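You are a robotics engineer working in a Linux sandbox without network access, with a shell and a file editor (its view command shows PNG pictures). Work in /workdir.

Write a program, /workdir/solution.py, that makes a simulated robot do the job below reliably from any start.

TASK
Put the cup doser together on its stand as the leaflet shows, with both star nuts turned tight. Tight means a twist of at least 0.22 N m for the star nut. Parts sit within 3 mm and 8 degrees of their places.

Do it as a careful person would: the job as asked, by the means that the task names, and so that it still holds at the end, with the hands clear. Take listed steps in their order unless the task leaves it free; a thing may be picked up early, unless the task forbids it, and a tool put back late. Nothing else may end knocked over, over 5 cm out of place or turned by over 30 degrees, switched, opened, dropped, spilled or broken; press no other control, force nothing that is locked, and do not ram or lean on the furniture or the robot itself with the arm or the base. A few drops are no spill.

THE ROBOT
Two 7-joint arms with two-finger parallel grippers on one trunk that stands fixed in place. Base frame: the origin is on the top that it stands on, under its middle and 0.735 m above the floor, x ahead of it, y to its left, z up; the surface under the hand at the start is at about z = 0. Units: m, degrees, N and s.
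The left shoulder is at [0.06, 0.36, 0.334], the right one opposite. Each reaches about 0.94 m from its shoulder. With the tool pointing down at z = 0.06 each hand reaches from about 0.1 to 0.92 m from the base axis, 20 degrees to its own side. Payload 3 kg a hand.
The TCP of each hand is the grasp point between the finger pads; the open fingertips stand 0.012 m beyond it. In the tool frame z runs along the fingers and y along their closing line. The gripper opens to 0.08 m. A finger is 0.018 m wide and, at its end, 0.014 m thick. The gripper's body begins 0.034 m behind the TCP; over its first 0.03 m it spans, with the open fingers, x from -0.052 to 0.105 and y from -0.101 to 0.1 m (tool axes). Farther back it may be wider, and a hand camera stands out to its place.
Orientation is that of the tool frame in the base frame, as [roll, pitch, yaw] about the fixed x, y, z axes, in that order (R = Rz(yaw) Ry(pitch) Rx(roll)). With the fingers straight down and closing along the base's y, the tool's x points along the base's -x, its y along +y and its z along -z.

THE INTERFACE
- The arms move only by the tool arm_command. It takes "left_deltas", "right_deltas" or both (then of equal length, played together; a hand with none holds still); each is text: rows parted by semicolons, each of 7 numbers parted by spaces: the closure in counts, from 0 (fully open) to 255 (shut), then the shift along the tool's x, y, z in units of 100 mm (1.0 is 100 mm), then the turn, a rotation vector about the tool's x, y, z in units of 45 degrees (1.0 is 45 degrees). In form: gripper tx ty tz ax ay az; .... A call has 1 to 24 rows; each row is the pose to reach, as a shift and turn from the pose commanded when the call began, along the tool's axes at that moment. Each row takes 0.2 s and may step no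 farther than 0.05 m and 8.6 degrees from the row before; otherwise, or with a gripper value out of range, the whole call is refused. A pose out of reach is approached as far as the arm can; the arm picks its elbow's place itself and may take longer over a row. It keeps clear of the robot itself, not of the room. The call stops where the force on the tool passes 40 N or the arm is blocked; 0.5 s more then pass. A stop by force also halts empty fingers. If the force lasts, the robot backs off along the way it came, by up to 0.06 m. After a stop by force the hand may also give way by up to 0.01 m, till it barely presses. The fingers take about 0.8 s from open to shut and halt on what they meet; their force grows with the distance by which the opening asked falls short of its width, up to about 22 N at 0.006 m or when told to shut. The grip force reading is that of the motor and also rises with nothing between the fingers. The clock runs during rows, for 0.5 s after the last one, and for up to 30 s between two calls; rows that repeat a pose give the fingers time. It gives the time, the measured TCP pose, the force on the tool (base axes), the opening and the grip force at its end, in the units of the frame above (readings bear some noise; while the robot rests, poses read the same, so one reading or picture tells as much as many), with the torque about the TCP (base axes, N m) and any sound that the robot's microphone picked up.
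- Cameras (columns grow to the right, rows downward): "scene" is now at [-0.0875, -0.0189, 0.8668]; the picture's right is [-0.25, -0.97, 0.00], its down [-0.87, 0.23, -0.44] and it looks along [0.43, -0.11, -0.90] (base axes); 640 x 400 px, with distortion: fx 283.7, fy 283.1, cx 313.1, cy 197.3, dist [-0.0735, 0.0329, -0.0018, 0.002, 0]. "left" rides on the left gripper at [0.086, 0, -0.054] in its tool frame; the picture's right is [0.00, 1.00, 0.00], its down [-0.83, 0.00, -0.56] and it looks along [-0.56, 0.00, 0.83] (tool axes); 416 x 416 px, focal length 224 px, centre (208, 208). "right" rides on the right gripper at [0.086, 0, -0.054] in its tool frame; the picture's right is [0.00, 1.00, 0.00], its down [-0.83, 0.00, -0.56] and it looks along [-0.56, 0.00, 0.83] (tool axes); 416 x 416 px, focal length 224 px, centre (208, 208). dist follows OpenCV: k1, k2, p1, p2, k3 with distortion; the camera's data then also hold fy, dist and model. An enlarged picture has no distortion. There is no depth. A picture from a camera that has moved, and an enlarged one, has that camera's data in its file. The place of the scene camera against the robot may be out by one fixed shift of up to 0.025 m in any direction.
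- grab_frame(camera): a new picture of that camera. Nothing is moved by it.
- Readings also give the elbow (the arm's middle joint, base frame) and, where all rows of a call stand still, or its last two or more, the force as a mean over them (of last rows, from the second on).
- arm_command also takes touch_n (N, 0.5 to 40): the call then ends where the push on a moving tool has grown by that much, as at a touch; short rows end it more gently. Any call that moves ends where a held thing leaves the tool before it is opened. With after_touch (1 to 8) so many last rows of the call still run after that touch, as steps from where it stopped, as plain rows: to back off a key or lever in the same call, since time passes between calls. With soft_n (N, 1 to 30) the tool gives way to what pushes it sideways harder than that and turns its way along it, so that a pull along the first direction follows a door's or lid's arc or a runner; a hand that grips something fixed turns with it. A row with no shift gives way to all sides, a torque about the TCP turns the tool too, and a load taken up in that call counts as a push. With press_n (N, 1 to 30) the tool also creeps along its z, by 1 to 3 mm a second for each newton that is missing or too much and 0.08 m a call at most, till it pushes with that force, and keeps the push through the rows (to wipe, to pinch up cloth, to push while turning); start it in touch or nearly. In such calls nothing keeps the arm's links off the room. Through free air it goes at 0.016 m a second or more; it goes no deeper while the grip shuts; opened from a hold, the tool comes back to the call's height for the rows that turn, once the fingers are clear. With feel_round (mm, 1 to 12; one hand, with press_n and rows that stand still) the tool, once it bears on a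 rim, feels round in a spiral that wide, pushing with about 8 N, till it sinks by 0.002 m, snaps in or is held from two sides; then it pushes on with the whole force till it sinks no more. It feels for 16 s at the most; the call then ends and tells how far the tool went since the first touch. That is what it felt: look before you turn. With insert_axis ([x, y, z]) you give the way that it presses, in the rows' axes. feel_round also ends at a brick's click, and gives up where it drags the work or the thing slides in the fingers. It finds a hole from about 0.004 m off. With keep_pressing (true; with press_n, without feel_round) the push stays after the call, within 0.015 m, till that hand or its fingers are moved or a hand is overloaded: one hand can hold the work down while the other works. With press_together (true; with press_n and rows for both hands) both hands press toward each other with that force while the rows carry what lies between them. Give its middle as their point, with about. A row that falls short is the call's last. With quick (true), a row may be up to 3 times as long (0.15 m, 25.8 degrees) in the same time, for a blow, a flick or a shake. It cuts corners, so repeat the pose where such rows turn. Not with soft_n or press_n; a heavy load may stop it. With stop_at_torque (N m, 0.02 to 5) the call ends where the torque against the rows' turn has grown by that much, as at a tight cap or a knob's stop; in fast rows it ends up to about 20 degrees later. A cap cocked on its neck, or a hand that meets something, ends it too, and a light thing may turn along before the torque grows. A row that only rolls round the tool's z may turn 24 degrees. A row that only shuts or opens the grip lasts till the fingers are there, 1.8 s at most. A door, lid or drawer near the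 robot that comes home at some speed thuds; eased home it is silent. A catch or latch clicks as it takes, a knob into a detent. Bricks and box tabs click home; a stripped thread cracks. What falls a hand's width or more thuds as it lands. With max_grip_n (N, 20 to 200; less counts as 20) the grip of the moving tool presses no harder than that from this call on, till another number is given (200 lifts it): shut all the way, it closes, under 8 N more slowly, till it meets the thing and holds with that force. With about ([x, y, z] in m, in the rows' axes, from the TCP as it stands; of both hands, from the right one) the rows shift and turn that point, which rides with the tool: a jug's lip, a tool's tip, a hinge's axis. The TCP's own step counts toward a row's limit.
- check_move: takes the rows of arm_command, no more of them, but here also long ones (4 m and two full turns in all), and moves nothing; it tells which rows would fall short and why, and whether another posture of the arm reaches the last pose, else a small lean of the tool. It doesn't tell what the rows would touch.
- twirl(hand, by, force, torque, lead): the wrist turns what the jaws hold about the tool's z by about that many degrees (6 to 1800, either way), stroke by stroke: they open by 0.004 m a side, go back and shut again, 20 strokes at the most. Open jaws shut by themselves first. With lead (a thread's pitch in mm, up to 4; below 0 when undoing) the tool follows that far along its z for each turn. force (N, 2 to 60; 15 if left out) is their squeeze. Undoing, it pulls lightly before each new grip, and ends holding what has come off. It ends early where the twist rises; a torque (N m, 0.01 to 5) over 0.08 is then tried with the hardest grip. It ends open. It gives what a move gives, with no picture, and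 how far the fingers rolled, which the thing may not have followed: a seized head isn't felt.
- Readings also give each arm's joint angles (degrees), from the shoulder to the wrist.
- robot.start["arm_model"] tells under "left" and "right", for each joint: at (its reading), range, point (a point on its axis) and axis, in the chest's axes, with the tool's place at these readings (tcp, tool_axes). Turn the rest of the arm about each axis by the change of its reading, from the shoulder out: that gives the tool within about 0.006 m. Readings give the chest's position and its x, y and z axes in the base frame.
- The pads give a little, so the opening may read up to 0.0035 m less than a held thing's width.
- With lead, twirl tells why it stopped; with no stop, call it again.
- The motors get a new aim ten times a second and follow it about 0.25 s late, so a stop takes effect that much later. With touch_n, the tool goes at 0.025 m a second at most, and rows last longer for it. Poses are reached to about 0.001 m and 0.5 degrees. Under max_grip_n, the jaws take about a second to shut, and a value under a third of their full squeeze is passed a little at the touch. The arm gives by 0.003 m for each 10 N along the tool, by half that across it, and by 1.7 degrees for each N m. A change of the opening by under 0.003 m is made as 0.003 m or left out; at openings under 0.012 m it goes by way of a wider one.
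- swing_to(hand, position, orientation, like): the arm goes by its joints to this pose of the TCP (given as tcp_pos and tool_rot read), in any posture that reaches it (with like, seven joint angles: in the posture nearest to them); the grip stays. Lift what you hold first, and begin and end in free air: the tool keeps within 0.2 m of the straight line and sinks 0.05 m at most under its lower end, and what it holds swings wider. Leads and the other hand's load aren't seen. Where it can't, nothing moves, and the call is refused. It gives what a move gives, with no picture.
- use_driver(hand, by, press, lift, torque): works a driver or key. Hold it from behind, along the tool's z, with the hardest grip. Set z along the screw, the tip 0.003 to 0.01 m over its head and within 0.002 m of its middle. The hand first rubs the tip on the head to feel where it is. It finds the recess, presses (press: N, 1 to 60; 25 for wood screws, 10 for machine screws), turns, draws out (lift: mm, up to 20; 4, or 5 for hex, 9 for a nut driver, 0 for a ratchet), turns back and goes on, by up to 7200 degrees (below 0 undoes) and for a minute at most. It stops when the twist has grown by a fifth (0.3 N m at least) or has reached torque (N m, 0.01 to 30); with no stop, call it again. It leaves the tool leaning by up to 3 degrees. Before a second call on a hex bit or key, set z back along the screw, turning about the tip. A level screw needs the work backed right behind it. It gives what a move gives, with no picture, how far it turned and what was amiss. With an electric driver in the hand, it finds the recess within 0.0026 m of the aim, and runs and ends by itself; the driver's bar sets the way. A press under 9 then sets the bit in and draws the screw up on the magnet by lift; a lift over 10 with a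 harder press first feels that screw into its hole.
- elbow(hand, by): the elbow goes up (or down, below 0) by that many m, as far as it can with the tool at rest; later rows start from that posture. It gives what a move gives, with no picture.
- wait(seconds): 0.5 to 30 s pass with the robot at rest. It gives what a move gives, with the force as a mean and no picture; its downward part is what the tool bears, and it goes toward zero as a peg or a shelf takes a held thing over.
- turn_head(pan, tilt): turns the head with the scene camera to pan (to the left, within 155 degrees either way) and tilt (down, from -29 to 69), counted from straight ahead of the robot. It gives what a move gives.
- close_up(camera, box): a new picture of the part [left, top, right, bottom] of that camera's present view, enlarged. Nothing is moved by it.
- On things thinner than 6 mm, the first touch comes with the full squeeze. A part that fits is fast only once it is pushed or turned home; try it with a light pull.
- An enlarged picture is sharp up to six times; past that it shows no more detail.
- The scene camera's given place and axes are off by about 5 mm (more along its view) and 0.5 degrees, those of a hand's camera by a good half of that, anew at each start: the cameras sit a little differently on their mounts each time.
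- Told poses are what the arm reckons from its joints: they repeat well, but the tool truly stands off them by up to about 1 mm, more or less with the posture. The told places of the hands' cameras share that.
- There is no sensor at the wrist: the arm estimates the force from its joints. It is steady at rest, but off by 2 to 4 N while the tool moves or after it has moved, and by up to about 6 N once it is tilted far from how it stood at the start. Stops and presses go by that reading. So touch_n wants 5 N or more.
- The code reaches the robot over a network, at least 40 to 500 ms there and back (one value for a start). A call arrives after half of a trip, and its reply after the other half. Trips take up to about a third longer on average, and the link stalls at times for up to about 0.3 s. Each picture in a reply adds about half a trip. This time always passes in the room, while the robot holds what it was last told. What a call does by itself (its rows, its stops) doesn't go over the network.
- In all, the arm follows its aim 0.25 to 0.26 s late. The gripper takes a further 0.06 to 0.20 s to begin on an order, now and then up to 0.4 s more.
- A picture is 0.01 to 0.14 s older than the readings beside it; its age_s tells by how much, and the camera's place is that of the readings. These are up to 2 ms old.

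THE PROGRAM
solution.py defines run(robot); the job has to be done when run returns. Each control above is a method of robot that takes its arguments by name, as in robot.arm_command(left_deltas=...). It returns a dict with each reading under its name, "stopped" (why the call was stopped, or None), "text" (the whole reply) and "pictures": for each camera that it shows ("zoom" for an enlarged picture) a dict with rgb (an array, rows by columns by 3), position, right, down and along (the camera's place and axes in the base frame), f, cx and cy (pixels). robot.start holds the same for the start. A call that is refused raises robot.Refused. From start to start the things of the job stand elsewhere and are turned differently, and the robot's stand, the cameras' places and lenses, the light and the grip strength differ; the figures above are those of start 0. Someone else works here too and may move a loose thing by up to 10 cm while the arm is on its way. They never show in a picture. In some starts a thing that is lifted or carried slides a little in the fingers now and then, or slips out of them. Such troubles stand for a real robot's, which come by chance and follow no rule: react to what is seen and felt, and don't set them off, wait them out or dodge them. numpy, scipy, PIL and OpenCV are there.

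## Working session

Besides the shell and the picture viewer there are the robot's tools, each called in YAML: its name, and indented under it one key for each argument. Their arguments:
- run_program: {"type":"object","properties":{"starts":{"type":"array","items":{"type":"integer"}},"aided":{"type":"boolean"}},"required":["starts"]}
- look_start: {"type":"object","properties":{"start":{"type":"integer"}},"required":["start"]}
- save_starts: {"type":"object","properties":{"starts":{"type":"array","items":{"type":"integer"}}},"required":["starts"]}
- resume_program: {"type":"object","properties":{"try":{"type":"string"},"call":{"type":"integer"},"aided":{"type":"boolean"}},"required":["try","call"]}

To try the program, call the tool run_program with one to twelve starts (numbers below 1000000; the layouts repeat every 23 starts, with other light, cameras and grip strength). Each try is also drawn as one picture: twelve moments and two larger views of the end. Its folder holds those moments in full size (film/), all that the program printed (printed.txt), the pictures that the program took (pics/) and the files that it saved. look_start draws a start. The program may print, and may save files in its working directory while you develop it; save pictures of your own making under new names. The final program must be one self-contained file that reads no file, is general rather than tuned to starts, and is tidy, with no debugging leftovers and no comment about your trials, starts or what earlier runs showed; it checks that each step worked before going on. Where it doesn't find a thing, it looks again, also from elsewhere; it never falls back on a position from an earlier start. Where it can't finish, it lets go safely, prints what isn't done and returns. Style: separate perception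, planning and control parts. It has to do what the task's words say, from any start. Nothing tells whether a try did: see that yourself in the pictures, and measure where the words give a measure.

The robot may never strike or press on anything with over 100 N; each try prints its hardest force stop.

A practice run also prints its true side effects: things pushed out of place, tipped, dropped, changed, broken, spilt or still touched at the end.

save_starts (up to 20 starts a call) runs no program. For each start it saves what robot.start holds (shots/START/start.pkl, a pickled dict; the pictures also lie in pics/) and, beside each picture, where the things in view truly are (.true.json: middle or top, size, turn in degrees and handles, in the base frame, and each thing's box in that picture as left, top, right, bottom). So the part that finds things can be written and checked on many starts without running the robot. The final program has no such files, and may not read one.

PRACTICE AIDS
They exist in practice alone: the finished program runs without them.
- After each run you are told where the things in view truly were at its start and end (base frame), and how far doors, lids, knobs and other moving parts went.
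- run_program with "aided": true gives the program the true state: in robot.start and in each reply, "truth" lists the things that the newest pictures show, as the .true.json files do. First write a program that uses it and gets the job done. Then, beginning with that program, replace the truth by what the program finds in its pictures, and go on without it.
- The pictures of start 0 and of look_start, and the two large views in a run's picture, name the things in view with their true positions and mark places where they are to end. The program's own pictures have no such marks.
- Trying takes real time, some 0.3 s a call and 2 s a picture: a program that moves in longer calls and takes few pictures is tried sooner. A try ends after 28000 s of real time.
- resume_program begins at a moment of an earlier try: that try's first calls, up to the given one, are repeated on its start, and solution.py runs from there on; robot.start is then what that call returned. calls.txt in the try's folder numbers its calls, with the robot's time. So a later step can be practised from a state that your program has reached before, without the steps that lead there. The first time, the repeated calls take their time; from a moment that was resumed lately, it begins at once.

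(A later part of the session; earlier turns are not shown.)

```bash
cd /workdir; cat src/p2_perception.py | head -420
```

```text
# --------------------------------------------------------------------------------------
# Perception
# --------------------------------------------------------------------------------------

class Picture:
    """A picture without distortion, with its camera's pose in the base frame."""

    def __init__(self, rgb, pose, focal, centre):
        self.rgb, self.pose, self.focal, self.centre = rgb, pose, focal, np.array(centre)
        self.size = np.array(rgb.shape[1::-1])
        self.smooth = cv2.GaussianBlur(rgb.astype(np.float32), (0, 0), 0.8)
        dx, dy = (cv2.Sobel(self.smooth, cv2.CV_32F, *order, scale=1 / 8) for order in ((1, 0), (0, 1)))
        energy = (dx * dx + dy * dy).sum(2)
        self.noise = max(1.0, 1.5 * np.sqrt(np.median(energy)))
        # Edge direction as a doubled angle, so that the sign of the contrast does not matter.
        self.field = (((dx * dx - dy * dy).sum(2) + 2j * (dx * dy).sum(2))
                      / (energy + (2.5 * self.noise) ** 2)).astype(np.complex64)

    @classmethod
    def from_reply(cls, data):
        axes = Rotation.from_matrix(np.c_[data['right'], data['down'], data['along']]).as_matrix()
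        return cls(np.asarray(data['rgb']), make_pose(data['position'], axes), data['f'],
                   (data['cx'] - 0.5, data['cy'] - 0.5))

    @property
    def eye(self):
        return self.pose[:3, 3]

    def seen_from(self, pose):
        picture = copy.copy(self)
        picture.pose = pose
        return picture

    def reduced(self, point, pixel):
        """This picture, made coarser if a pixel covers less than `pixel` at the point."""
        scale = self.pixel_size(point) / pixel
        if scale > 0.8:
            return self
        rgb = cv2.resize(self.rgb, None, fx=scale, fy=scale, interpolation=cv2.INTER_AREA)
        return Picture(rgb, self.pose, self.focal * scale, (self.centre + 0.5) * scale - 0.5)

    def pixel_size(self, point):
        return max((point - self.eye) @ self.pose[:3, 2], 0.02) / self.focal

    def project(self, points):
        local = apply(inverse(self.pose), points)
        return self.centre + self.focal * local[..., :2] / np.maximum(local[..., 2:], 1e-3)

    def contains(self, pixels, border=2):
        return np.all((pixels > border) & (pixels < self.size - 1 - border), axis=-1)

    def on_plane(self, pixel, z):
        """Where a pixel's ray meets a level plane."""
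        ray = self.pose[:3, :3] @ np.r_[(pixel - self.centre) / self.focal, 1]
        return self.eye + ray * (z - self.eye[2]) / min(ray[2], -1e-3)

    def normals(self, points, directions):
        along = self.project(points + 0.1 * MM * directions) - self.project(points)
        return np.c_[along[:, 1], -along[:, 0]] / (np.hypot(*along.T)[:, None] + 1e-12)

    def unhidden(self, points, bodies, grow=0.5 * MM):
        free = self.contains(self.project(points))
        for body in bodies:
            if free.any():
                local = inverse(body.pose)
                free[free] = ~body.shape.hides(apply(local, points[free]), apply(local, self.eye), grow)
        return free

    def edges(self, body, others=()):
        """The edge points of a body that show, their directions, and their share of all that face the camera."""
        eye = apply(inverse(body.pose), self.eye)
        points, directions = body.shape.edges(eye)
        facing = ~body.shape.hides(points, eye, -0.3 * MM)
        points, directions = apply(body.pose, points[facing]), directions[facing] @ body.pose[:3, :3].T
        free = self.unhidden(points, others)
        return points[free], directions[free], free.mean()

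    def masks(self):
        """For each colour, how well each pixel has it. Glare may be brass or orange."""
        hue, saturation, value = cv2.split(cv2.cvtColor(self.smooth / 255, cv2.COLOR_RGB2HSV))
        green = (hue > 80) & (hue < 185) & (saturation > 0.12) & (value > 0.15)
        level, tint = (np.median(value[green]), np.median(saturation[green])) if green.mean() > 0.02 else (0.5, 0.25)
        strong = (saturation > 0.4) & (value > 0.12)
        dark = (value < 0.62 * level) & ~(strong & ~green)
        glare = 0.4 * ((value > 0.97) & (saturation < 0.45) & ~green)
        masks = {'red': strong & ((hue < 12) | (hue > 340)), 'blue': (saturation > 0.3) & (hue > 195) & (hue < 250),
                 'orange': np.maximum(strong & (hue >= 10) & (hue < 35), glare),
                 'brass': np.maximum(strong & (hue >= 33) & (hue < 75), glare),
                 'green': green, 'dark': dark, 'grey': dark | (saturation < 0.65 * tint),
                 'pale': (saturation < 0.25) & (value > 0.6 * level) & ~(green & (value < 1.2 * level))}
        return {colour: mask.astype(np.float32) for colour, mask in masks.items()}

    def silhouette(self, body):
        region = np.zeros(self.rgb.shape[:2], np.uint8)
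        for block in body.shape.blocks:
            pixels = np.clip(self.project(apply(body.pose, block.surface)), -4000, 4000)
            cv2.fillConvexPoly(region, cv2.convexHull(np.round(pixels).astype(np.int32)), 1)
        return region > 0

    def colour_share(self, body, colour=None):
        """How much of the area that a part covers has its colour, or another one."""
        region = self.silhouette(body)
        return self.masks[colour or body.kind.colour][region].mean() if region.any() else 0.0

    def contrast(self, body, colour):
        """How much more of a colour there is where a body stands than around it."""
        gaps = cv2.distanceTransform(np.uint8(~self.silhouette(body)), cv2.DIST_L2, 3) * self.pixel_size(body.middle)
        around = (gaps > 1.5 * MM) & (gaps < 7 * MM)
        return self.colour_share(body, colour) - self.masks[colour][around].mean() if around.any() else 0.0


def sample(image, pixels):
    pixels = pixels.astype(np.float32)
    return cv2.remap(image, pixels[..., 0], pixels[..., 1], cv2.INTER_LINEAR, borderMode=cv2.BORDER_REPLICATE)


def edge_offsets(picture, pixels, normals, reach):
    """Offsets and strengths of the colour steps that lie across each edge point, within `reach` pixels."""
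    steps = np.arange(-reach - 1, reach + 1.01, 0.5)
    across = pixels[:, None] + normals[:, None] * steps[:, None]
    along = np.c_[-normals[:, 1], normals[:, 0]][:, None]
    rows = [sample(picture.smooth, across + k * along) for k in (-1, 0, 1)]
    profile = sum(rows) / 3
    slope = np.linalg.norm(profile[:, 2:] - profile[:, :-2], axis=2)
    drift = np.linalg.norm(rows[2] - rows[0], axis=2)[:, 2:-2] / 2
    before, here, after = slope[:, :-2], slope[:, 1:-1], slope[:, 2:]
    peak = (here >= before) & (here > after) & (here > 1.2 * picture.noise) & (drift < 0.6 * here)
    offsets = steps[2:-2] + 0.25 * (before - after) / np.minimum(before - 2 * here + after, -1e-6)
    return np.where(peak, offsets, 0), peak * here ** 2 / (here ** 2 + (3 * picture.noise) ** 2)


@dataclass
class Match:
    picture: Picture
    body: Body
    support: float    # how well the picture's edges bear out the model's, from 0 to 1
    shown: float      # the share of the model's edges that is in view

    def colour(self):
        return self.picture.colour_share(self.body)

    @property
    def outlined(self):
        return self.shown > 0.3 and self.support > 0.72 - 0.3 * self.shown

    def stands_out(self):
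        """Whether a steel part, whose edges may be faint, shows as a grey patch on the table."""
        return (self.body.kind.steel and self.body.lowest < 6 * MM and self.shown > 0.6 and self.support > 0.24
                and self.picture.contrast(self.body, 'grey') > 0.25)

    @property
    def likely(self):
        """Good enough for a part that is expected there."""
        return self.outlined and (self.body.kind.steel or self.colour > 0.4 * self.body.kind.share) or self.stands_out

    @property
    def sure(self):
        return self.outlined and self.colour > self.body.kind.share or lying(self.body.pose) and self.stands_out

    @property
    def striking(self):
        """Good enough for a part in any attitude. That rules out one seen so flat that a straight edge would do."""
        if not (self.outlined and self.support > 0.6 and self.colour > self.body.kind.share):
            return False
        normals = self.picture.normals(*self.picture.edges(self.body)[:2])
        return abs(np.mean((normals @ [1, 1j]) ** 2)) < 0.7 and self.body.lowest > -8 * MM

    @property
    def merit(self):
        return self.support * min(1, 0.4 + self.shown) + 0.3 * min(self.colour, 0.5)


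@dataclass
class Play:
    """How far a pose may be from the one expected: along and about the given axes, at a pivot."""
    along: tuple
    about: tuple
    axes: np.ndarray = None
    pivot: np.ndarray = None


def fit(picture, body, play, others=(), expected=None, reach=2 * MM):
    """Moves a body, within its play about the expected pose, until its edges lie on the picture's."""
    expected = body.pose if expected is None else expected
    axes = np.eye(3) if play.axes is None else play.axes
    pivot = apply(inverse(expected), apply(expected, body.shape.middle) if play.pivot is None else play.pivot)
    # The last unknown is the model's scale, as blur makes outlines look a little larger or smaller.
    stiffness = 1 / np.r_[play.along, play.about, 0.1 * MM / body.shape.radius] ** 2
    pixel = picture.pixel_size(body.middle)
    tolerance, noise = max(0.9, 0.35 * MM / pixel), max(1.0, 0.4 * MM / pixel)
    pose, scale, support, shown = body.pose, 0.0, 0.0, 0.0
    for width in (max(2.5, reach / pixel), max(2.5, reach / pixel / 2), max(2, 2 * tolerance)):
        points, directions, shown = picture.edges(body.moved(pose), others)
        if len(points) < 12:
            return Match(picture, body.moved(pose), 0.0, 0.0)
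        local, normals = apply(inverse(pose), points) - pivot, picture.normals(points, directions)
        origin = picture.project(apply(pose, pivot + local * (1 + scale)))
        offsets, strengths = edge_offsets(picture, origin, normals, width)
        for window in np.geomspace(width, max(tolerance, width / 3), 4):
            centre = apply(pose, pivot)
            arms = local @ pose[:3, :3].T * (1 + scale)
            pixels = picture.project(centre + arms)
            gaps = offsets - ((pixels - origin) * normals).sum(1)[:, None]
            weights = strengths / (1 + (gaps / window) ** 2) ** 2
            nearest = np.arange(len(gaps)), weights.argmax(1)
            gaps, weights = gaps[nearest], weights[nearest]
            depth = (centre + arms - picture.eye) @ picture.pose[:3, 2]
            gradient = (np.c_[picture.focal * normals, -((pixels - picture.centre) * normals).sum(1)]
                        @ picture.pose[:3, :3].T / depth[:, None])
            jacobian = np.c_[gradient @ axes, np.radians(np.cross(arms, gradient)) @ axes, (gradient * arms).sum(1)]
            error = np.r_[(centre - apply(expected, pivot)) @ axes, rotation_vector(pose @ inverse(expected)) @ axes,
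                          scale]
            weighted = jacobian.T * weights / noise ** 2
            step = np.linalg.solve(weighted @ jacobian + np.diag(stiffness), weighted @ gaps - stiffness * error)
            pose = make_pose(centre + axes @ step[:3], spin(axes @ step[3:6])) @ shift(*-centre) @ pose
            scale += step[6]
        moved = jacobian @ step + ((pixels - origin) * normals).sum(1)
        support = (strengths * np.exp(-0.5 * ((offsets - moved[:, None]) / tolerance) ** 2)).max(1).mean()
    return Match(picture, body.moved(pose), support, shown)


def sweep(picture, body, reach, others=()):
    """Slides a body's edges over the picture by up to `reach` pixels; gives the score of each shift."""
    points, directions, _ = picture.edges(body, others)
    scores = np.zeros((2 * reach + 1,) * 2, np.float32)
    if len(points) < 12:
        return scores
    chosen = np.linspace(0, len(points) - 1, min(len(points), 110)).astype(int)
    points, normals = points[chosen], picture.normals(points[chosen], directions[chosen])
    field = np.pad(picture.field, reach)
    for (u, v), wanted in zip(np.round(picture.project(points)).astype(int), (normals @ [1, -1j]) ** 2):
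        scores += (field[v:v + 2 * reach + 1, u:u + 2 * reach + 1] * np.complex64(wanted)).real
    return scores / len(points)


def best_shifts(picture, body, reach, least, others=()):
    """The level shifts of a body at which its edges match best, as (score, body) pairs."""
    scores = sweep(picture, body, reach, others)
    peaks = np.argwhere((scores >= cv2.dilate(scores, np.ones((9, 9)))) & (scores > least))
    middle, corner = body.middle, picture.project(body.middle) - reach
    return [(scores[v, u], body.moved(shift(*picture.on_plane(corner + (u, v), middle[2]) - middle) @ body.pose))
            for v, u in peaks]


ON_TABLE = Play((0.02, 0.02, 1.5 * MM), (0.3, 0.3, 20))
UNDER_HAND = Play((0.02, 0.02, 0.5 * MM), (0.2, 0.2, 20))
ASKEW = Play((0.02, 0.02, 0.01), (10, 10, 20))


def rest_poses(kind, tilt, level):
    """The poses on a level, above the origin, in which a part with that tilt looks different."""
    repeats = 1 if tilt % 180 else kind.symmetry
    yaws = np.arange(0, 360 / repeats, np.degrees(3.5 * MM / kind.shape.radius)) if repeats else [0]
    return [shift(z=level) @ resting(kind, yaw, tilt) for yaw in yaws]


def askew_poses(kind, level):
    """The poses on a level, above the origin, in which a part could lean on something."""
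    steepest = 180 if kind.tumbles else 39 if kind.symmetry else 91
    twists = np.arange(0, 360 / kind.symmetry, 30 if kind is NUT else 10) if kind.symmetry else [0]
    return [shift(z=level) @ grounded(kind, tipping(direction, angle) @ turn(z=twist))
            for angle in range(0, steepest + 1, 13) for twist in twists
            for direction in np.linspace(0, 360, 1 + int(27 * np.sin(np.radians(angle))), endpoint=False)]


def in_reach(place, slack):
    return -0.08 - slack < place[0] < 0.8 + slack and abs(place[1]) < 1.1 + slack


def search(picture, kind, rests, wanted=in_reach, others=(), cell=0.07, play=ON_TABLE):
    """Looks all over a picture for a kind of thing in any of its rest poses, at places that are `wanted`."""
    reach = max(8, int(cell * picture.focal))
    faint = kind.steel and lying(rests[0]) and part_at(kind, rests[0]).lowest < 6 * MM
    colour, least = ('grey', 0.2) if faint else (kind.colour, 0.27)
    sums = cv2.integral(picture.masks[colour])
    found = []
    for pixel in itertools.product(*(np.arange(reach, size + reach, 2 * reach) for size in picture.size)):
        pixel = np.minimum(pixel, picture.size - reach)
        place = picture.on_plane(pixel, apply(rests[0], kind.shape.middle)[2])
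        extent = kind.shape.radius / picture.pixel_size(place)
        half = reach + extent / 2
        (u0, v0), (u1, v1) = np.clip([pixel - half, pixel + half], 0, picture.size).astype(int)
        coloured = sums[v1, u1] - sums[v0, u1] - sums[v1, u0] + sums[v0, u0]
        if coloured < 0.08 * extent ** 2 or not wanted(place, 1.5 * cell * np.linalg.norm(place - picture.eye)):
            continue
        for rest in rests:
            middle = apply(rest, kind.shape.middle)
            body = part_at(kind, shift(*picture.on_plane(pixel, middle[2]) - middle) @ rest)
            found += best_shifts(picture, body, reach, least)
    matches, tried = [], []
    for _, body in sorted(found, key=lambda pair: -pair[0]):
        crowded = sum(np.linalg.norm(body.middle - middle) < kind.shape.radius / 2 for middle in tried) >= 3
        if not crowded and wanted(body.middle, 0) and picture.colour_share(body, colour) > 0.7 * kind.share:
            tried.append(body.middle)
            matches.append(fit(picture, body, play, others))
    return [match for match in matches if match.sure]


def overlap(a, b):
    """Whether two bodies claim the same room."""
    distance = np.linalg.norm(a.middle - b.middle)
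    if distance > a.shape.radius + b.shape.radius:
        return False
    return distance < min(a.shape.radius, b.shape.radius) / 2 or any(
        one.shape.distance(apply(inverse(one.pose), np.vstack([other.surface, other.middle])), 0) < -3 * MM
        for one, other in ((a, b), (b, a)))


def explained(match, body):
    """Whether a match claims the room of a body, or much of the same part of the picture."""
    if np.linalg.norm(match.body.middle - body.middle) > 0.1 + body.shape.radius:
        return False
    picture = match.picture
    return overlap(match.body, body) or picture.silhouette(body)[picture.silhouette(match.body)].mean() > 0.4


def best_apart(matches, taken=()):
    """Keeps, of the matches that exclude each other, the one that is best borne out."""
    kept = []
    for match in sorted(matches, key=lambda match: -match.merit):
        if not (any(overlap(match.body, body) for body in taken)
                or any(explained(match, other.body) for other in kept)):
            kept.append(match)
    return kept


def find_parts(pictures, others, sought, supports):
    """Looks for kinds of parts, each with a tilt, on supports, each a level with a test for the places on it."""
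    return best_apart([match for picture in pictures for kind, tilt in sought for level, wanted in supports
                       for match in search(picture, kind, rest_poses(kind, tilt, level), wanted, others)], others)


def find_askew(picture, others, kind, supports):
    """Looks near the camera for a kind of part in any attitude. It may lie on top of smaller things."""
    def nearby(wanted):
        return lambda place, slack: wanted(place, slack) and np.linalg.norm(place - picture.eye) < 0.42 + slack

    others = [body for body in others if body.shape.radius > kind.shape.radius / 2]
    coarse = picture.reduced(picture.on_plane(picture.centre, 0), kind.shape.radius / 30)
    matches = [fit(picture, rough.body, ASKEW, others, reach=3 * MM) for level, wanted in supports
               for rough in search(coarse, kind, askew_poses(kind, level), nearby(wanted), others, 0.12, ASKEW)]
    return best_apart([match for match in matches if match.striking], others)


def locate(picture, body, play, others=(), reach=0.015, poses=None):
    """Finds a body that is expected within `reach` of its pose, or of one of several poses."""
    coarse = picture.reduced(body.middle, 0.6 * MM)
    pixels = int(reach / coarse.pixel_size(body.middle)) + 1
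    shifts = [pair for pose in poses or [body.pose]
              for pair in best_shifts(coarse, body.moved(pose), pixels, 0.1, others)]
    starts = [body] + [start for _, start in sorted(shifts, key=lambda pair: -pair[0])[:12 if poses else 3]
                       if not close(start.pose, body.pose, 1.5 * MM, 0.5)]
    return max((fit(picture, start, play, others) for start in starts), key=lambda match: match.support)


def find_stand(overview):
    """Finds the stand by its round pad, then by the whole of it."""
    pads = best_apart(search(overview, Kind('pad', Shape(STAND.blocks[1]), 'pale', 0.4), [np.eye(4)]))
    matches = []
    for pad in pads[:6]:
        turned = [Body(STAND, shift(*pad.body.pose[:3, 3]) @ turn(z=angle)) for angle in range(0, 360, 3)]
        best = max(turned, key=lambda body: sweep(overview, body, 1).max())
        matches.append(fit(overview, best, Play((0.02, 0.02, 0.01), (0.3, 0.3, 20))))
    return max((match for match in matches if match.support > 0.45), key=lambda match: match.support, default=None)


def find_sides(overview, stand):
    """Where the table's top ends, to the right and to the left of the stand."""
    sides = []
    for sign in (-1, 1):
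        ys = stand.pose[1, 3] + sign * np.arange(0.35, 1.0, 0.005)
        grid = np.stack(np.broadcast_arrays(np.arange(0.15, 0.7, 0.01), ys[:, None], 0), -1)
        beyond = sample(overview.masks['green'], overview.project(grid)).mean(1) < 0.15
        sides.append(ys[beyond.argmax() if beyond.any() else -1])
    return np.array(sides)


def find_far_edge(overview, stand, sides):
    """Where the table's top ends beyond the stand: at the sharpest change of colour that runs across it."""
    xs = stand.pose[0, 3] + np.arange(0.25, 0.5, 0.005)
    grid = np.stack(np.broadcast_arrays(xs[:, None], np.linspace(*sides, 100), 0), -1)
    colours = sample(overview.smooth, overview.project(grid))
    return xs[1 + np.quantile(np.linalg.norm(colours[2:] - colours[:-2], axis=2), 0.4, axis=1).argmax()]


def still_there(part, pictures, others):
    """Whether a part is seen where it was, or that place is hidden."""
    picture = min(pictures, key=lambda picture: np.abs(picture.project(part.middle) / picture.size - 0.5).max())
    match = fit(picture, part, UNDER_HAND, others)
    return match.likely or match.shown <= 0.3 or picture.colour_share(part, 'green') < 0.1


def find_leaflets(overview):
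    rests = [turn(z=angle) @ LEAFLET_SLOPE for angle in range(-40, 41, 4)]
    matches = search(overview, Kind('leaflet', LEAFLET, 'pale', 0.7), rests, play=Play((0.05, 0.05, 0.005), (1, 1, 20)))
    return [match.body for match in best_apart(matches) if match.support > 0.5]


def calibrate(views, stand):
    """From matches of the stand seen from several sides: how the camera sits on its mount, and the stand's pose."""
    samples = []
    for view in views:
        points, directions, _ = view.picture.edges(view.body)
        samples.append((view.picture, apply(inverse(view.body.pose), points), view.picture.project(points),
                        view.picture.normals(points, directions)))

    def unpack(x):
        level = levelled(stand).pose
        return (make_pose(x[:3] * MM, spin(x[3:6])),
                make_pose(level[:3, 3] + x[6:9] * MM, spin(x[9:12]) @ level[:3, :3]))

    def residuals(x):
        mount, pose = unpack(x)
        gaps = [((picture.project(apply(picture.pose @ inverse(picture.pose @ mount) @ pose, points)) - pixels)
                 * normals).sum(1) for picture, points, pixels, normals in samples]
```

```bash
cd /workdir; sed -n 420,560p src/p2_perception.py; cat src/p3_planning.py | head -330
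```

```text
                 * normals).sum(1) for picture, points, pixels, normals in samples]
        return np.concatenate(gaps + [x / (3, 3, 4, 0.4, 0.4, 0.4, 50, 50, 0.05, 0.03, 0.03, 20)])

    mount, pose = unpack(least_squares(residuals, np.zeros(12)).x)
    return mount, stand.moved(pose)


class Workplace:
    """What is known of the table: the stand with what is fitted on it, the loose parts and the leaflets."""

    def __init__(self):
        self.stand = None
        self.sides = ()         # where the table ends, to the right and to the left
        self.far_edge = 0.0
        self.leaflets, self.loose = [], []
        self.unsure = set()     # loose parts that may lie otherwise than they seemed to
        self.askew = set()      # loose parts that lean on something or lie on top of it
        self.fitted = {}        # seat: its part's pose in the stand's frame
        self.questioned = None  # a seat in which its part was not seen
        self.upset = False      # whether parts may have fallen over, or onto the stand
        self.stale = True       # whether a part has got to an unknown place

    def base(self, seat, fitted=None):
        """The body that a seat belongs to."""
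        return next((part_at(seat.on, self.stand.pose @ pose) for other, pose in (fitted or self.fitted).items()
                     if other.kind is seat.on), self.stand)

    def place(self, seat, fitted=None):
        return self.base(seat, fitted).pose @ seat.pose

    def fill(self, seat, twist=0):
        self.fitted[seat] = inverse(self.stand.pose) @ self.place(seat) @ turn(z=twist)

    def fitted_before(self, seat):
        """What will have been fitted when a seat's turn comes."""
        fitted = dict(self.fitted)
        for other in SEATS[:SEATS.index(seat)]:
            fitted.setdefault(other, inverse(self.stand.pose) @ self.place(other, fitted))
        return fitted

    def fixtures(self, fitted=None):
        if self.stand is None:
            return [Body(TRUNK, np.eye(4))]
        return [Body(TRUNK, np.eye(4)), self.stand, *self.leaflets,
                *(part_at(seat.kind, self.stand.pose @ pose) for seat, pose in (fitted or self.fitted).items())]

    def bodies(self, without=None, fitted=None):
        return [body for body in self.fixtures(fitted) + self.loose
                if without is None or body.shape is not without.shape or apart(body.pose, without.pose)[0] > 5 * MM]

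    def props(self):
        return [Body(LEAFLET_PROP, leaflet.pose @ inverse(LEAFLET_SLOPE)) for leaflet in self.leaflets]

    def space(self, without=None, fitted=None):
        beside = [Body(BESIDE, shift(0.4, y) @ turn(z=yaw)) for y, yaw in zip(self.sides, (-90, 90))]
        return Space(self.bodies(without, fitted) + self.props() + beside + [Body(BERTH, np.eye(4))])

    def on_table(self, place, slack):
        margin = min(place[1] - self.sides[0], self.sides[1] - place[1], self.far_edge - place[0])
        return in_reach(place, slack) and margin > 0.025 - slack

    def supports(self):
        """The levels on which a part can lie, each with a test for the places on it: table, plate and top disc."""
        def test_for(block):
            return lambda place, slack: block.outline.distance(apply(inverse(self.stand.pose), [place]))[0] < slack

        plate, pad = STAND.blocks[:2]
        top = max([pad.top] + [pose[2, 3] + seat.kind.shape.blocks[0].top for seat, pose in self.fitted.items()
                               if seat.kind in (CUP_DISC, LINER_DISC)])
        return [(0.0, self.on_table), (plate.top, test_for(plate)), (top, test_for(pad))]

    def needed(self, kind):
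        return sum(seat.kind is kind and (seat not in self.fitted or seat is self.questioned) for seat in SEATS)

    def missing(self):
        return [kind for kind in KINDS if sum(part.kind is kind for part in self.loose) < self.needed(kind)]

    def discover(self, pictures, hiding=()):
        """Yields the parts that show in the pictures, the plainest first, for as long as their kind is missing."""
        kinds = set(self.missing())
        if kinds & LOOK_ALIKES:
            kinds.update(filter(self.needed, LOOK_ALIKES))
        upright = [(kind, 0) for kind in KINDS if kind in kinds]
        yield from self.candidates(pictures, hiding, upright, self.supports()[:1])
        if self.upset:
            sought = [(kind, tilt) for kind in self.missing() for tilt in (0, *kind.tumbles)]
            yield from self.candidates(pictures, hiding, sought, self.supports())

    def candidates(self, pictures, hiding, sought, supports):
        for match in find_parts(pictures, [*self.bodies(), *self.props(), *hiding], sought, supports):
            if match.body.kind in self.missing():
                level = min((level for level, _ in supports), key=lambda level: abs(level - match.body.lowest))
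                yield at_rest(match.body, level)

    def discover_askew(self, picture, hiding):
        """Yields the missing parts that show in a picture, in whatever way they have come to rest."""
        others = [*self.bodies(), *self.props(), *hiding]
        for match in best_apart([match for kind in self.missing()
                                 for match in find_askew(picture, others, kind, self.supports())]):
            if match.body.kind in self.missing():
                self.askew.add(match.body)
                yield match.body

    def add(self, part, unsure):
        self.loose.append(part)
        if unsure and part.kind.tumbles:
            self.unsure.add(part)

    def sight(self, picture, part, hiding, reach):
        """Looks for a loose part near its place. Gives it as it is seen, or None."""
        others = self.bodies(part) + hiding
        if part in self.askew:
            match = locate(picture, part, ASKEW, others, reach)
            return match.body if match.likely and match.support > 0.5 else None
        match = locate(picture, part, UNDER_HAND, others, reach)
        if part in self.unsure:
            rests = [over(part, pose).pose for tilt in (0, *part.kind.tumbles)
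                     for pose in rest_poses(part.kind, tilt, part.lowest)]
            rival = locate(picture, part, UNDER_HAND, others, max(reach, 0.01), rests)
            match = rival if rival.support > match.support + 0.05 else match
        return at_rest(match.body, part.lowest) if match.likely else None

    def take_sighting(self, seat, seen):
        """Brings the stand in line with where the body that a seat belongs to was seen."""
        turned = turn(z=heading(inverse(self.base(seat).pose) @ seen.pose))
        self.stand = self.stand.moved(shift(*(seen.pose - self.base(seat).pose)[:2, 3]) @ self.stand.pose
                                      @ (np.eye(4) if seat.on else turned))
        for other, pose in self.fitted.items():
            if seat.on and seat.on in (other.kind, other.on):
                self.fitted[other] = turned @ pose


# --------------------------------------------------------------------------------------
# Planning
# --------------------------------------------------------------------------------------

CAMERA = np.array([0.086, 0, -0.054])       # a hand's camera and its line of sight, in the tool frame
SIGHT = np.array([-0.5624, 0, 0.8269])
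FINGERTIP = 12 * MM                         # beyond the TCP
RELEASE = 3 * MM                            # how far each finger opens to let go
FIRST_TURN = 240                            # of a nut, before the fingers let go of it
AWKWARD = 18                                # a cost from which a better way is worth looking for
PARKED = np.array([-90, 5, 0, 95, 0, 80, 0.0])


def about_z(angles):
    cos, sin, zero = np.cos(angles), np.sin(angles), np.zeros_like(angles)
    return np.stack([cos, -sin, zero, sin, cos, zero, zero, zero, zero + 1], -1).reshape(*np.shape(angles), 3, 3)


def about_y(angles):
    cos, sin, zero = np.cos(angles), np.sin(angles), np.zeros_like(angles)
    return np.stack([cos, zero, sin, zero, zero + 1, zero, -sin, zero, cos], -1).reshape(*np.shape(angles), 3, 3)


def pointing_down(yaw, tilt=0.0):
    """A tool orientation. With no yaw its camera is on the robot's side; tilt lowers the camera."""
    return turn(z=yaw) @ turn(y=180 - tilt)


class Chain:
    """The kinematics of one arm; the left arm mirrors the right one."""
    LOW = np.array([-164, -99, -164, 6, -164, -33, -209.0])
    HIGH = np.array([164, 99, 164, 174, 164, 179, 119.0])
    UPPER_ARM, FOREARM, HAND = np.array([[0.0825, 0, 0.316], [-0.0825, 0, 0.384], [-0.088, 0, 0.207]])

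    def __init__(self, side):
        mirror = 1 if side == 'right' else -1
        self.shoulder = np.array([0.06, -0.36 * mirror, 0.334])
        self.signs = np.array([mirror, 1] * 3 + [mirror])

    def forward(self, joints):
        """The tool's pose, and points along the middle of the arm."""
        q = np.radians(joints * self.signs)
        upper = about_z(q[0]) @ about_y(q[1]) @ about_z(q[2])
        fore = upper @ about_y(q[3])
        hand = fore @ about_z(q[4]) @ about_y(q[5])
        elbow = self.shoulder + upper @ self.UPPER_ARM
        wrist = elbow + fore @ self.FOREARM
        links = np.vstack([elbow, np.linspace(elbow + fore[:, 0] * self.FOREARM[0], wrist, 6)])
        return make_pose(wrist + hand @ self.HAND, hand @ about_z(q[6])), links

    def postures(self, pose):
        """Joint angles that reach a pose clear of the mast, for many angles of the last joint."""
        q7 = np.radians(np.arange(self.LOW[6], self.HIGH[6], 1.5)) * self.signs[6]
        hand = pose[:3, :3] @ about_z(-q7)
        reach = pose[:3, 3] - hand @ self.HAND - self.shoulder
        a, b = np.linalg.norm(self.UPPER_ARM), np.linalg.norm(self.FOREARM)
        bend = np.arcsin(self.UPPER_ARM[0] / a) - np.arcsin(self.FOREARM[0] / b)
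        local = np.einsum('nji,nj->ni', hand, reach)
        found = []
        with np.errstate(invalid='ignore'):
            q4 = np.arccos(((reach ** 2).sum(1) - a * a - b * b) / (2 * a * b)) + bend
            fore = self.UPPER_ARM @ about_y(q4) + self.FOREARM
            spread = np.arccos(fore[:, 2] / np.hypot(local[:, 0], local[:, 2]))
            for q6 in np.arctan2(-local[:, 0], local[:, 2]) + [spread, -spread]:
                turned = np.einsum('nij,nj->ni', about_y(q6), local)
                q5 = np.arctan2(fore[:, 1], fore[:, 0]) - np.arctan2(turned[:, 1], turned[:, 0])
                upper = hand @ about_y(-q6) @ about_z(-q5) @ about_y(-q4)
                forearm = self.shoulder + np.linspace(upper @ self.UPPER_ARM, reach, 7)
                clear = np.hypot(forearm[..., 0] - mast_x(forearm[..., 2]), forearm[..., 1]).min(0) > 0.125
                found += [np.c_[np.arctan2(k * upper[:, 1, 2], k * upper[:, 0, 2]), k * np.arccos(upper[:, 2, 2]),
                                np.arctan2(k * upper[:, 2, 1], -k * upper[:, 2, 0]), q4, q5, q6, q7][clear]
                          for k in (1, -1)]
            joints = np.degrees(np.vstack(found)) * self.signs
            joints[:, :6] = (joints[:, :6] + 180) % 360 - 180
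            return joints[(self.slack(joints) > 2) & (np.abs(joints[:, [2, 4]]).max(1) < 100)]

    def swing(self, start, end, step=0.04, angle=7.5):
        """The tool's poses after the start of a swing by the joints, easing in and out."""
        poses = [self.forward(joints)[0] for joints in np.linspace(start, end, 25)]
        rows = np.cumsum([0] + [max(np.divide(apart(a, b), (step, angle))) + 1e-6 for a, b in zip(poses, poses[1:])])
        speeds = np.r_[0.3, 0.65, np.ones(max(0, int(np.ceil(rows[-1] - 1.9)))), 0.65, 0.3]
        shares = np.interp(np.cumsum(speeds) / speeds.sum() * rows[-1], rows, np.linspace(0, 1, 25))
        return [self.forward(start + share * (end - start))[0] for share in shares]

    def slack(self, joints):
        return np.minimum(joints - self.LOW, self.HIGH - joints).min(-1)

    @staticmethod
    def swivel(joints):
        """How far the plane of the arm leans from the vertical."""
        return np.degrees(np.arcsin(np.sin(np.radians(joints[..., 1:3])).prod(-1)))

    def strain(self, joints):
        """How awkward a posture is: near a joint's limit, twisted or stretched."""
        return (0.3 * np.maximum(15 - self.slack(joints), 0) + 0.1 * np.maximum(55 - joints[..., 3], 0)
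                + 0.8 * np.maximum(np.abs(self.swivel(joints)) - 22, 0)
                + np.abs(joints - (0, 0, 0, 0, 0, 0, -45)) @ (0.006, 0, 0.02, 0, 0.02, 0, 0.006))

    def posture(self, pose, near=None):
        """The least awkward posture that reaches a pose, or one near to a given posture."""
        options = self.postures(pose)
        if not len(options):
            return None
        cost = self.strain(options) + (0 if near is None else 0.1 * np.linalg.norm(options - near, axis=1))
        return options[cost.argmin()]

    def follow(self, poses):
        """Postures for poses in a row, with no jump between them."""
        joints = []
        for pose in poses:
            posture = self.posture(pose, *joints[-1:])
            if posture is None or (joints and self.jump(joints[-1], posture) > 45):
                return None
            joints.append(posture)
        return np.array(joints)

    @staticmethod
    def jump(a, b):
        """The greatest turn of the upper arm, or of a joint beyond it, between two postures."""
        upper = Rotation.from_euler('ZYZ', [a[:3], b[:3]], degrees=True)
        return max(np.degrees((upper[0].inv() * upper[1]).magnitude()), *np.abs(b - a)[3:])


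class Space:
    """The table and everything on it that an arm has to keep clear of."""

    def __init__(self, bodies):
        self.tree = cKDTree(np.vstack([body.surface for body in bodies]))

    def gap(self, body, limit=0.015):
        near = self.tree.data[self.tree.query_ball_point(body.middle, body.shape.radius + limit)]
        return body.shape.distance(apply(inverse(body.pose), near), limit)

    def tool_gap(self, tool, riders, limit=0.015):
        """The least gap around the bodies that ride with the tool, which are given in its frame."""
        return min(self.gap(rider.moved(tool @ rider.pose), limit) for rider in riders)

    def arm_gap(self, chain, joints):
        """The least gap around an arm's links, also to the shoulder of the other arm as it is parked."""
        tool, links = chain.forward(joints)
        hand = apply(tool, [(0, 0.07, -0.09), (0, -0.07, -0.09), (0, 0, -0.16), (0, 0, -0.22), (0, 0, -0.28)])
        offsets = np.vstack([links, hand]) - chain.shoulder * (1, -1, 1)
        offsets[:, 0] -= np.clip(offsets[:, 0], -0.105, 0.105)
        return min(self.tree.query(links)[0].min() - 0.075, links[:, 2].min() - 0.08,
                   (np.linalg.norm(offsets, axis=1) - np.repeat([0.16, 0.126], [len(links), len(hand)])).min())


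def hand_at(opening, pose=np.eye(4)):
    return Body(hand_shape(round(opening, 3)), pose)


@dataclass
class Approach:
    """A straight way in through `poses`, begun in `posture`."""
    side: str
    poses: list
    posture: np.ndarray
    cost: float


def approach(side, space, poses, cost=0.0):
    chain = Chain(side)
    joints = chain.follow(poses) if cost < np.inf else None
    if joints is None or min(space.arm_gap(chain, posture) for posture in joints) < 0:
        return None
    return Approach(side, poses, joints[0], cost + chain.strain(joints).max())


def cheapest(options):
    return min((option for option in options if option), key=lambda option: option.cost, default=None)


def tightness(gap):
    """The cost of passing something at a small gap."""
    return 25 * (max(0.0, 1 - gap / 0.015)) ** 2


def way_gap(space, poses, riders):
    """The least gap on the way through poses, tried from its far end, where it is tightest."""
    way = poses[:1] + [pose for a, b in zip(poses, poses[1:]) for pose in between(a, b, 0.03, 15)]
    gap = np.inf
    for pose in reversed(way):
        gap = min(gap, space.tool_gap(pose, riders))
        if gap < 0:
            break
    return gap


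def clearance(chain, space, joints, riders):
    tool = chain.forward(joints)[0]
    lowest = min(rider.moved(tool @ rider.pose).lowest for rider in riders)
    return min(space.tool_gap(tool, riders, 0.03), space.arm_gap(chain, joints) + 0.02, lowest - 0.01)


def detours(a, halfway, b):
    """Lists of poses to go by between two others, each with how far along the way it lies; the shortest first."""
    straight = make_pose((a[:3, 3] + b[:3, 3]) / 2, halfway[:3, :3])
    yield []
    for rise in (0.03, 0.07, 0.12, 0.2):
        up = shift(z=rise)
        first, last = (0, up @ a), (1, up @ b)
        middles = [(0.5, up @ halfway), (0.5, up @ straight)]
        yield from ([middles[0]], [middles[1]], [first], [last], [first, last], [first, middles[1], last])
        for angle in range(0, 360, 60):
            aside = shift(*0.1 * unit(angle), rise)
            middle = (0.5, aside @ straight)
            yield from ([middle], [(0, aside @ a)], [(1, aside @ b)], [first, middle, last])


def route(chain, space, start, end, riders):
    """The postures to swing through from one posture to another, over or around whatever is in the way."""
    ends = [(chain.forward(joints)[0], clearance(chain, space, joints, riders) - 3 * MM) for joints in (start, end)]

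    def clear(first, second, margin):
        count = int(np.abs(second - first) @ (0.6, 0.6, 0.4, 0.5, 0.25, 0.25, 0.12) / 1.3) + 2
        for share in sorted(np.linspace(0, 1, count), key=lambda share: abs(share - 0.5)):
            joints = first + share * (second - first)
            tool = chain.forward(joints)[0]
            needed = min(margin, *(gap + 0.12 * apart(tool, pose)[0] for pose, gap in ends))
            if clearance(chain, space, joints, riders) < needed:
                return False
        return True

    for margin in (0.025, 0.012):
        for detour in detours(ends[0][0], chain.forward((start + end) / 2)[0], ends[1][0]):
            stops = [start, *(chain.posture(pose, start + share * (end - start)) for share, pose in detour), end]
            if all(stop is not None for stop in stops) and all(clear(*pair, margin) for pair in zip(stops, stops[1:])):
                return stops[1:]
    return None


def hidden_share(points, tool, bodies):
    """How much of the points the bodies hide from the camera of a tool at that pose."""
    eye = apply(tool, CAMERA)
    return np.any([body.shape.hides(apply(inverse(body.pose), points), apply(inverse(body.pose), eye), 0)
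                   for body in bodies], axis=0).mean()


def viewpoints(space, point, distance, bodies):
    """The clear poses from which a hand's camera sees the table around a point, with their costs."""
    around = point + at_height(0.06 * unit(np.arange(0, 360, 45)), 0)
    found = []
    for yaw, tilt in itertools.product(range(0, 360, 30), (-20, 0, 15)):
        tool = pointing_down(yaw, tilt)
        tool = shift(*point - apply(tool, CAMERA + distance * SIGHT)) @ tool
        if space.tool_gap(tool, [hand_at(0.08)], 0.04) > 0.035:
            found.append((10 * hidden_share(around, tool, bodies) + 0.03 * abs(tilt + 15), tool))
    return found


@dataclass
class Grip:
    """A way to take a part: the poses above it, just over it and around it."""
    poses: list
    width: float
    opening: float
    cost: float


def holds(part, makeshift):
    """Where the fingers can close on a part: a point on a face, the way into it, the hand's yaws and the width."""
    kind, tipped, axis = part.kind, lean(part.pose), part.pose[:3, 2]
    bottom, top = apply(part.pose, [(0, 0, 0), (0, 0, kind.shape.height)])
    around = range(0, 360, 30 if kind is NUT else 10 if makeshift else 15)
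    if tipped < 135:
        yield top, -axis, (0, 180) if tipped > 45 or kind is SCRAPER else around, kind.width
    if tipped > 45:
        yield bottom, axis, (0, 180) if tipped < 135 else around, 2 * kind.shape.blocks[0].surface[:, 0].max()
    if lying(part.pose):
        yield part.middle + (0, 0, 2 * MM), np.array([0, 0, -1]), (90, 270), kind.shape.height
    if kind is SCRAPER and makeshift:
        yield from ((top + x * MM * part.pose[:3, 0], -axis, (0, 180), 14 * MM) for x in (-30, -55))
        yield from ((top + y * MM * part.pose[:3, 1], -axis, (90, 270), kind.width) for y in (-18.2, 18.2))


def grip_at(part, space, point, inward, attitude, width):
    """The roomiest clear grip on a point of a part; `attitude` turns the tool and shifts it aside."""
    tipped, tilt = lean(part.pose), 180 - lean(attitude)
    for play, overlap, cost in ((7 * MM, part.kind.overlap, 0), (4 * MM, part.kind.overlap, 4), (4 * MM, 5.5 * MM, 8)):
        opening = min(width + 2 * play, 0.08)
        hand = hand_at(opening)
        tool = shift(*point + inward * overlap / 2) @ attitude @ shift(z=overlap / 2 - FINGERTIP)
        tool = shift(z=max(0, 2 * MM - hand.moved(tool).lowest)) @ tool
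        x, _, z = apply(inverse(tool), point + inward * 3.5 * MM)
        if abs(x) > 7.5 * MM or z > FINGERTIP - 0.5 * MM or space.tool_gap(tool, [hand]) < 3 * MM:
            continue
        near = tool @ shift(z=-overlap - 0.012 - 0.0003 * tilt - 0.012 * lying(part.pose))
        above = near @ shift(z=-max(0.05, 0.115 - near[2, 3]))
        gap = way_gap(space, [above, near, tool], [hand])
        load = part.moved(inverse(tool) @ part.pose)
        if (gap > 3 * MM and hand.shape.distance(load.surface, 1) > 1.5 * MM
                and (way_gap(space, [above, near], [load]) > 0 or space.gap(part) < 0)):
            if tipped > 45:
                cost += unrest(part.kind, standing(load, width))
            return Grip([above, near, tool], width, opening, cost + tightness(gap))
    return None


def grips(part, space, slant=None):
    """The clear ways to take a part from above. With a slant they are makeshifts, for putting it down elsewhere."""
    tilt, aside = slant or (0, 0)
    tipped = leaning(part.pose)
    found = []
    for number, (point, inward, yaws, width) in enumerate(holds(part, makeshift=slant is not None)):
        for yaw in yaws:
            attitude = tipped @ pointing_down(bearing(inverse(tipped) @ part.pose) + yaw, tilt) @ shift(aside * MM)
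            grip = grip_at(part, space, point, inward, attitude, width)
            if grip:
                grip.cost += 2 * number + slant_cost((tilt, aside))
                found.append(grip)
    return found


def slant_cost(slant):
    tilt, aside = np.abs(slant)
    return 0.1 * tilt + 0.6 * max(0, tilt - 42) + aside


# Tilts of the tool, each with a shift along its x axis in millimetres; the best first.
SLANTS = sorted(itertools.product((0, -10, 10, -17, 17, -24, 24, -32, 30, -42, -52, -61, -68), (0, -5.5, 5.5)),
                key=slant_cost)


def held_squarely(load):
    """Whether a part sits upright in the middle of the fingers."""
    top = apply(load.pose, (0, 0, load.shape.height))
    return lean(load.pose) > 168 and np.hypot(*top[:2]) < 8 * MM and top[2] < FINGERTIP - 3 * MM
```

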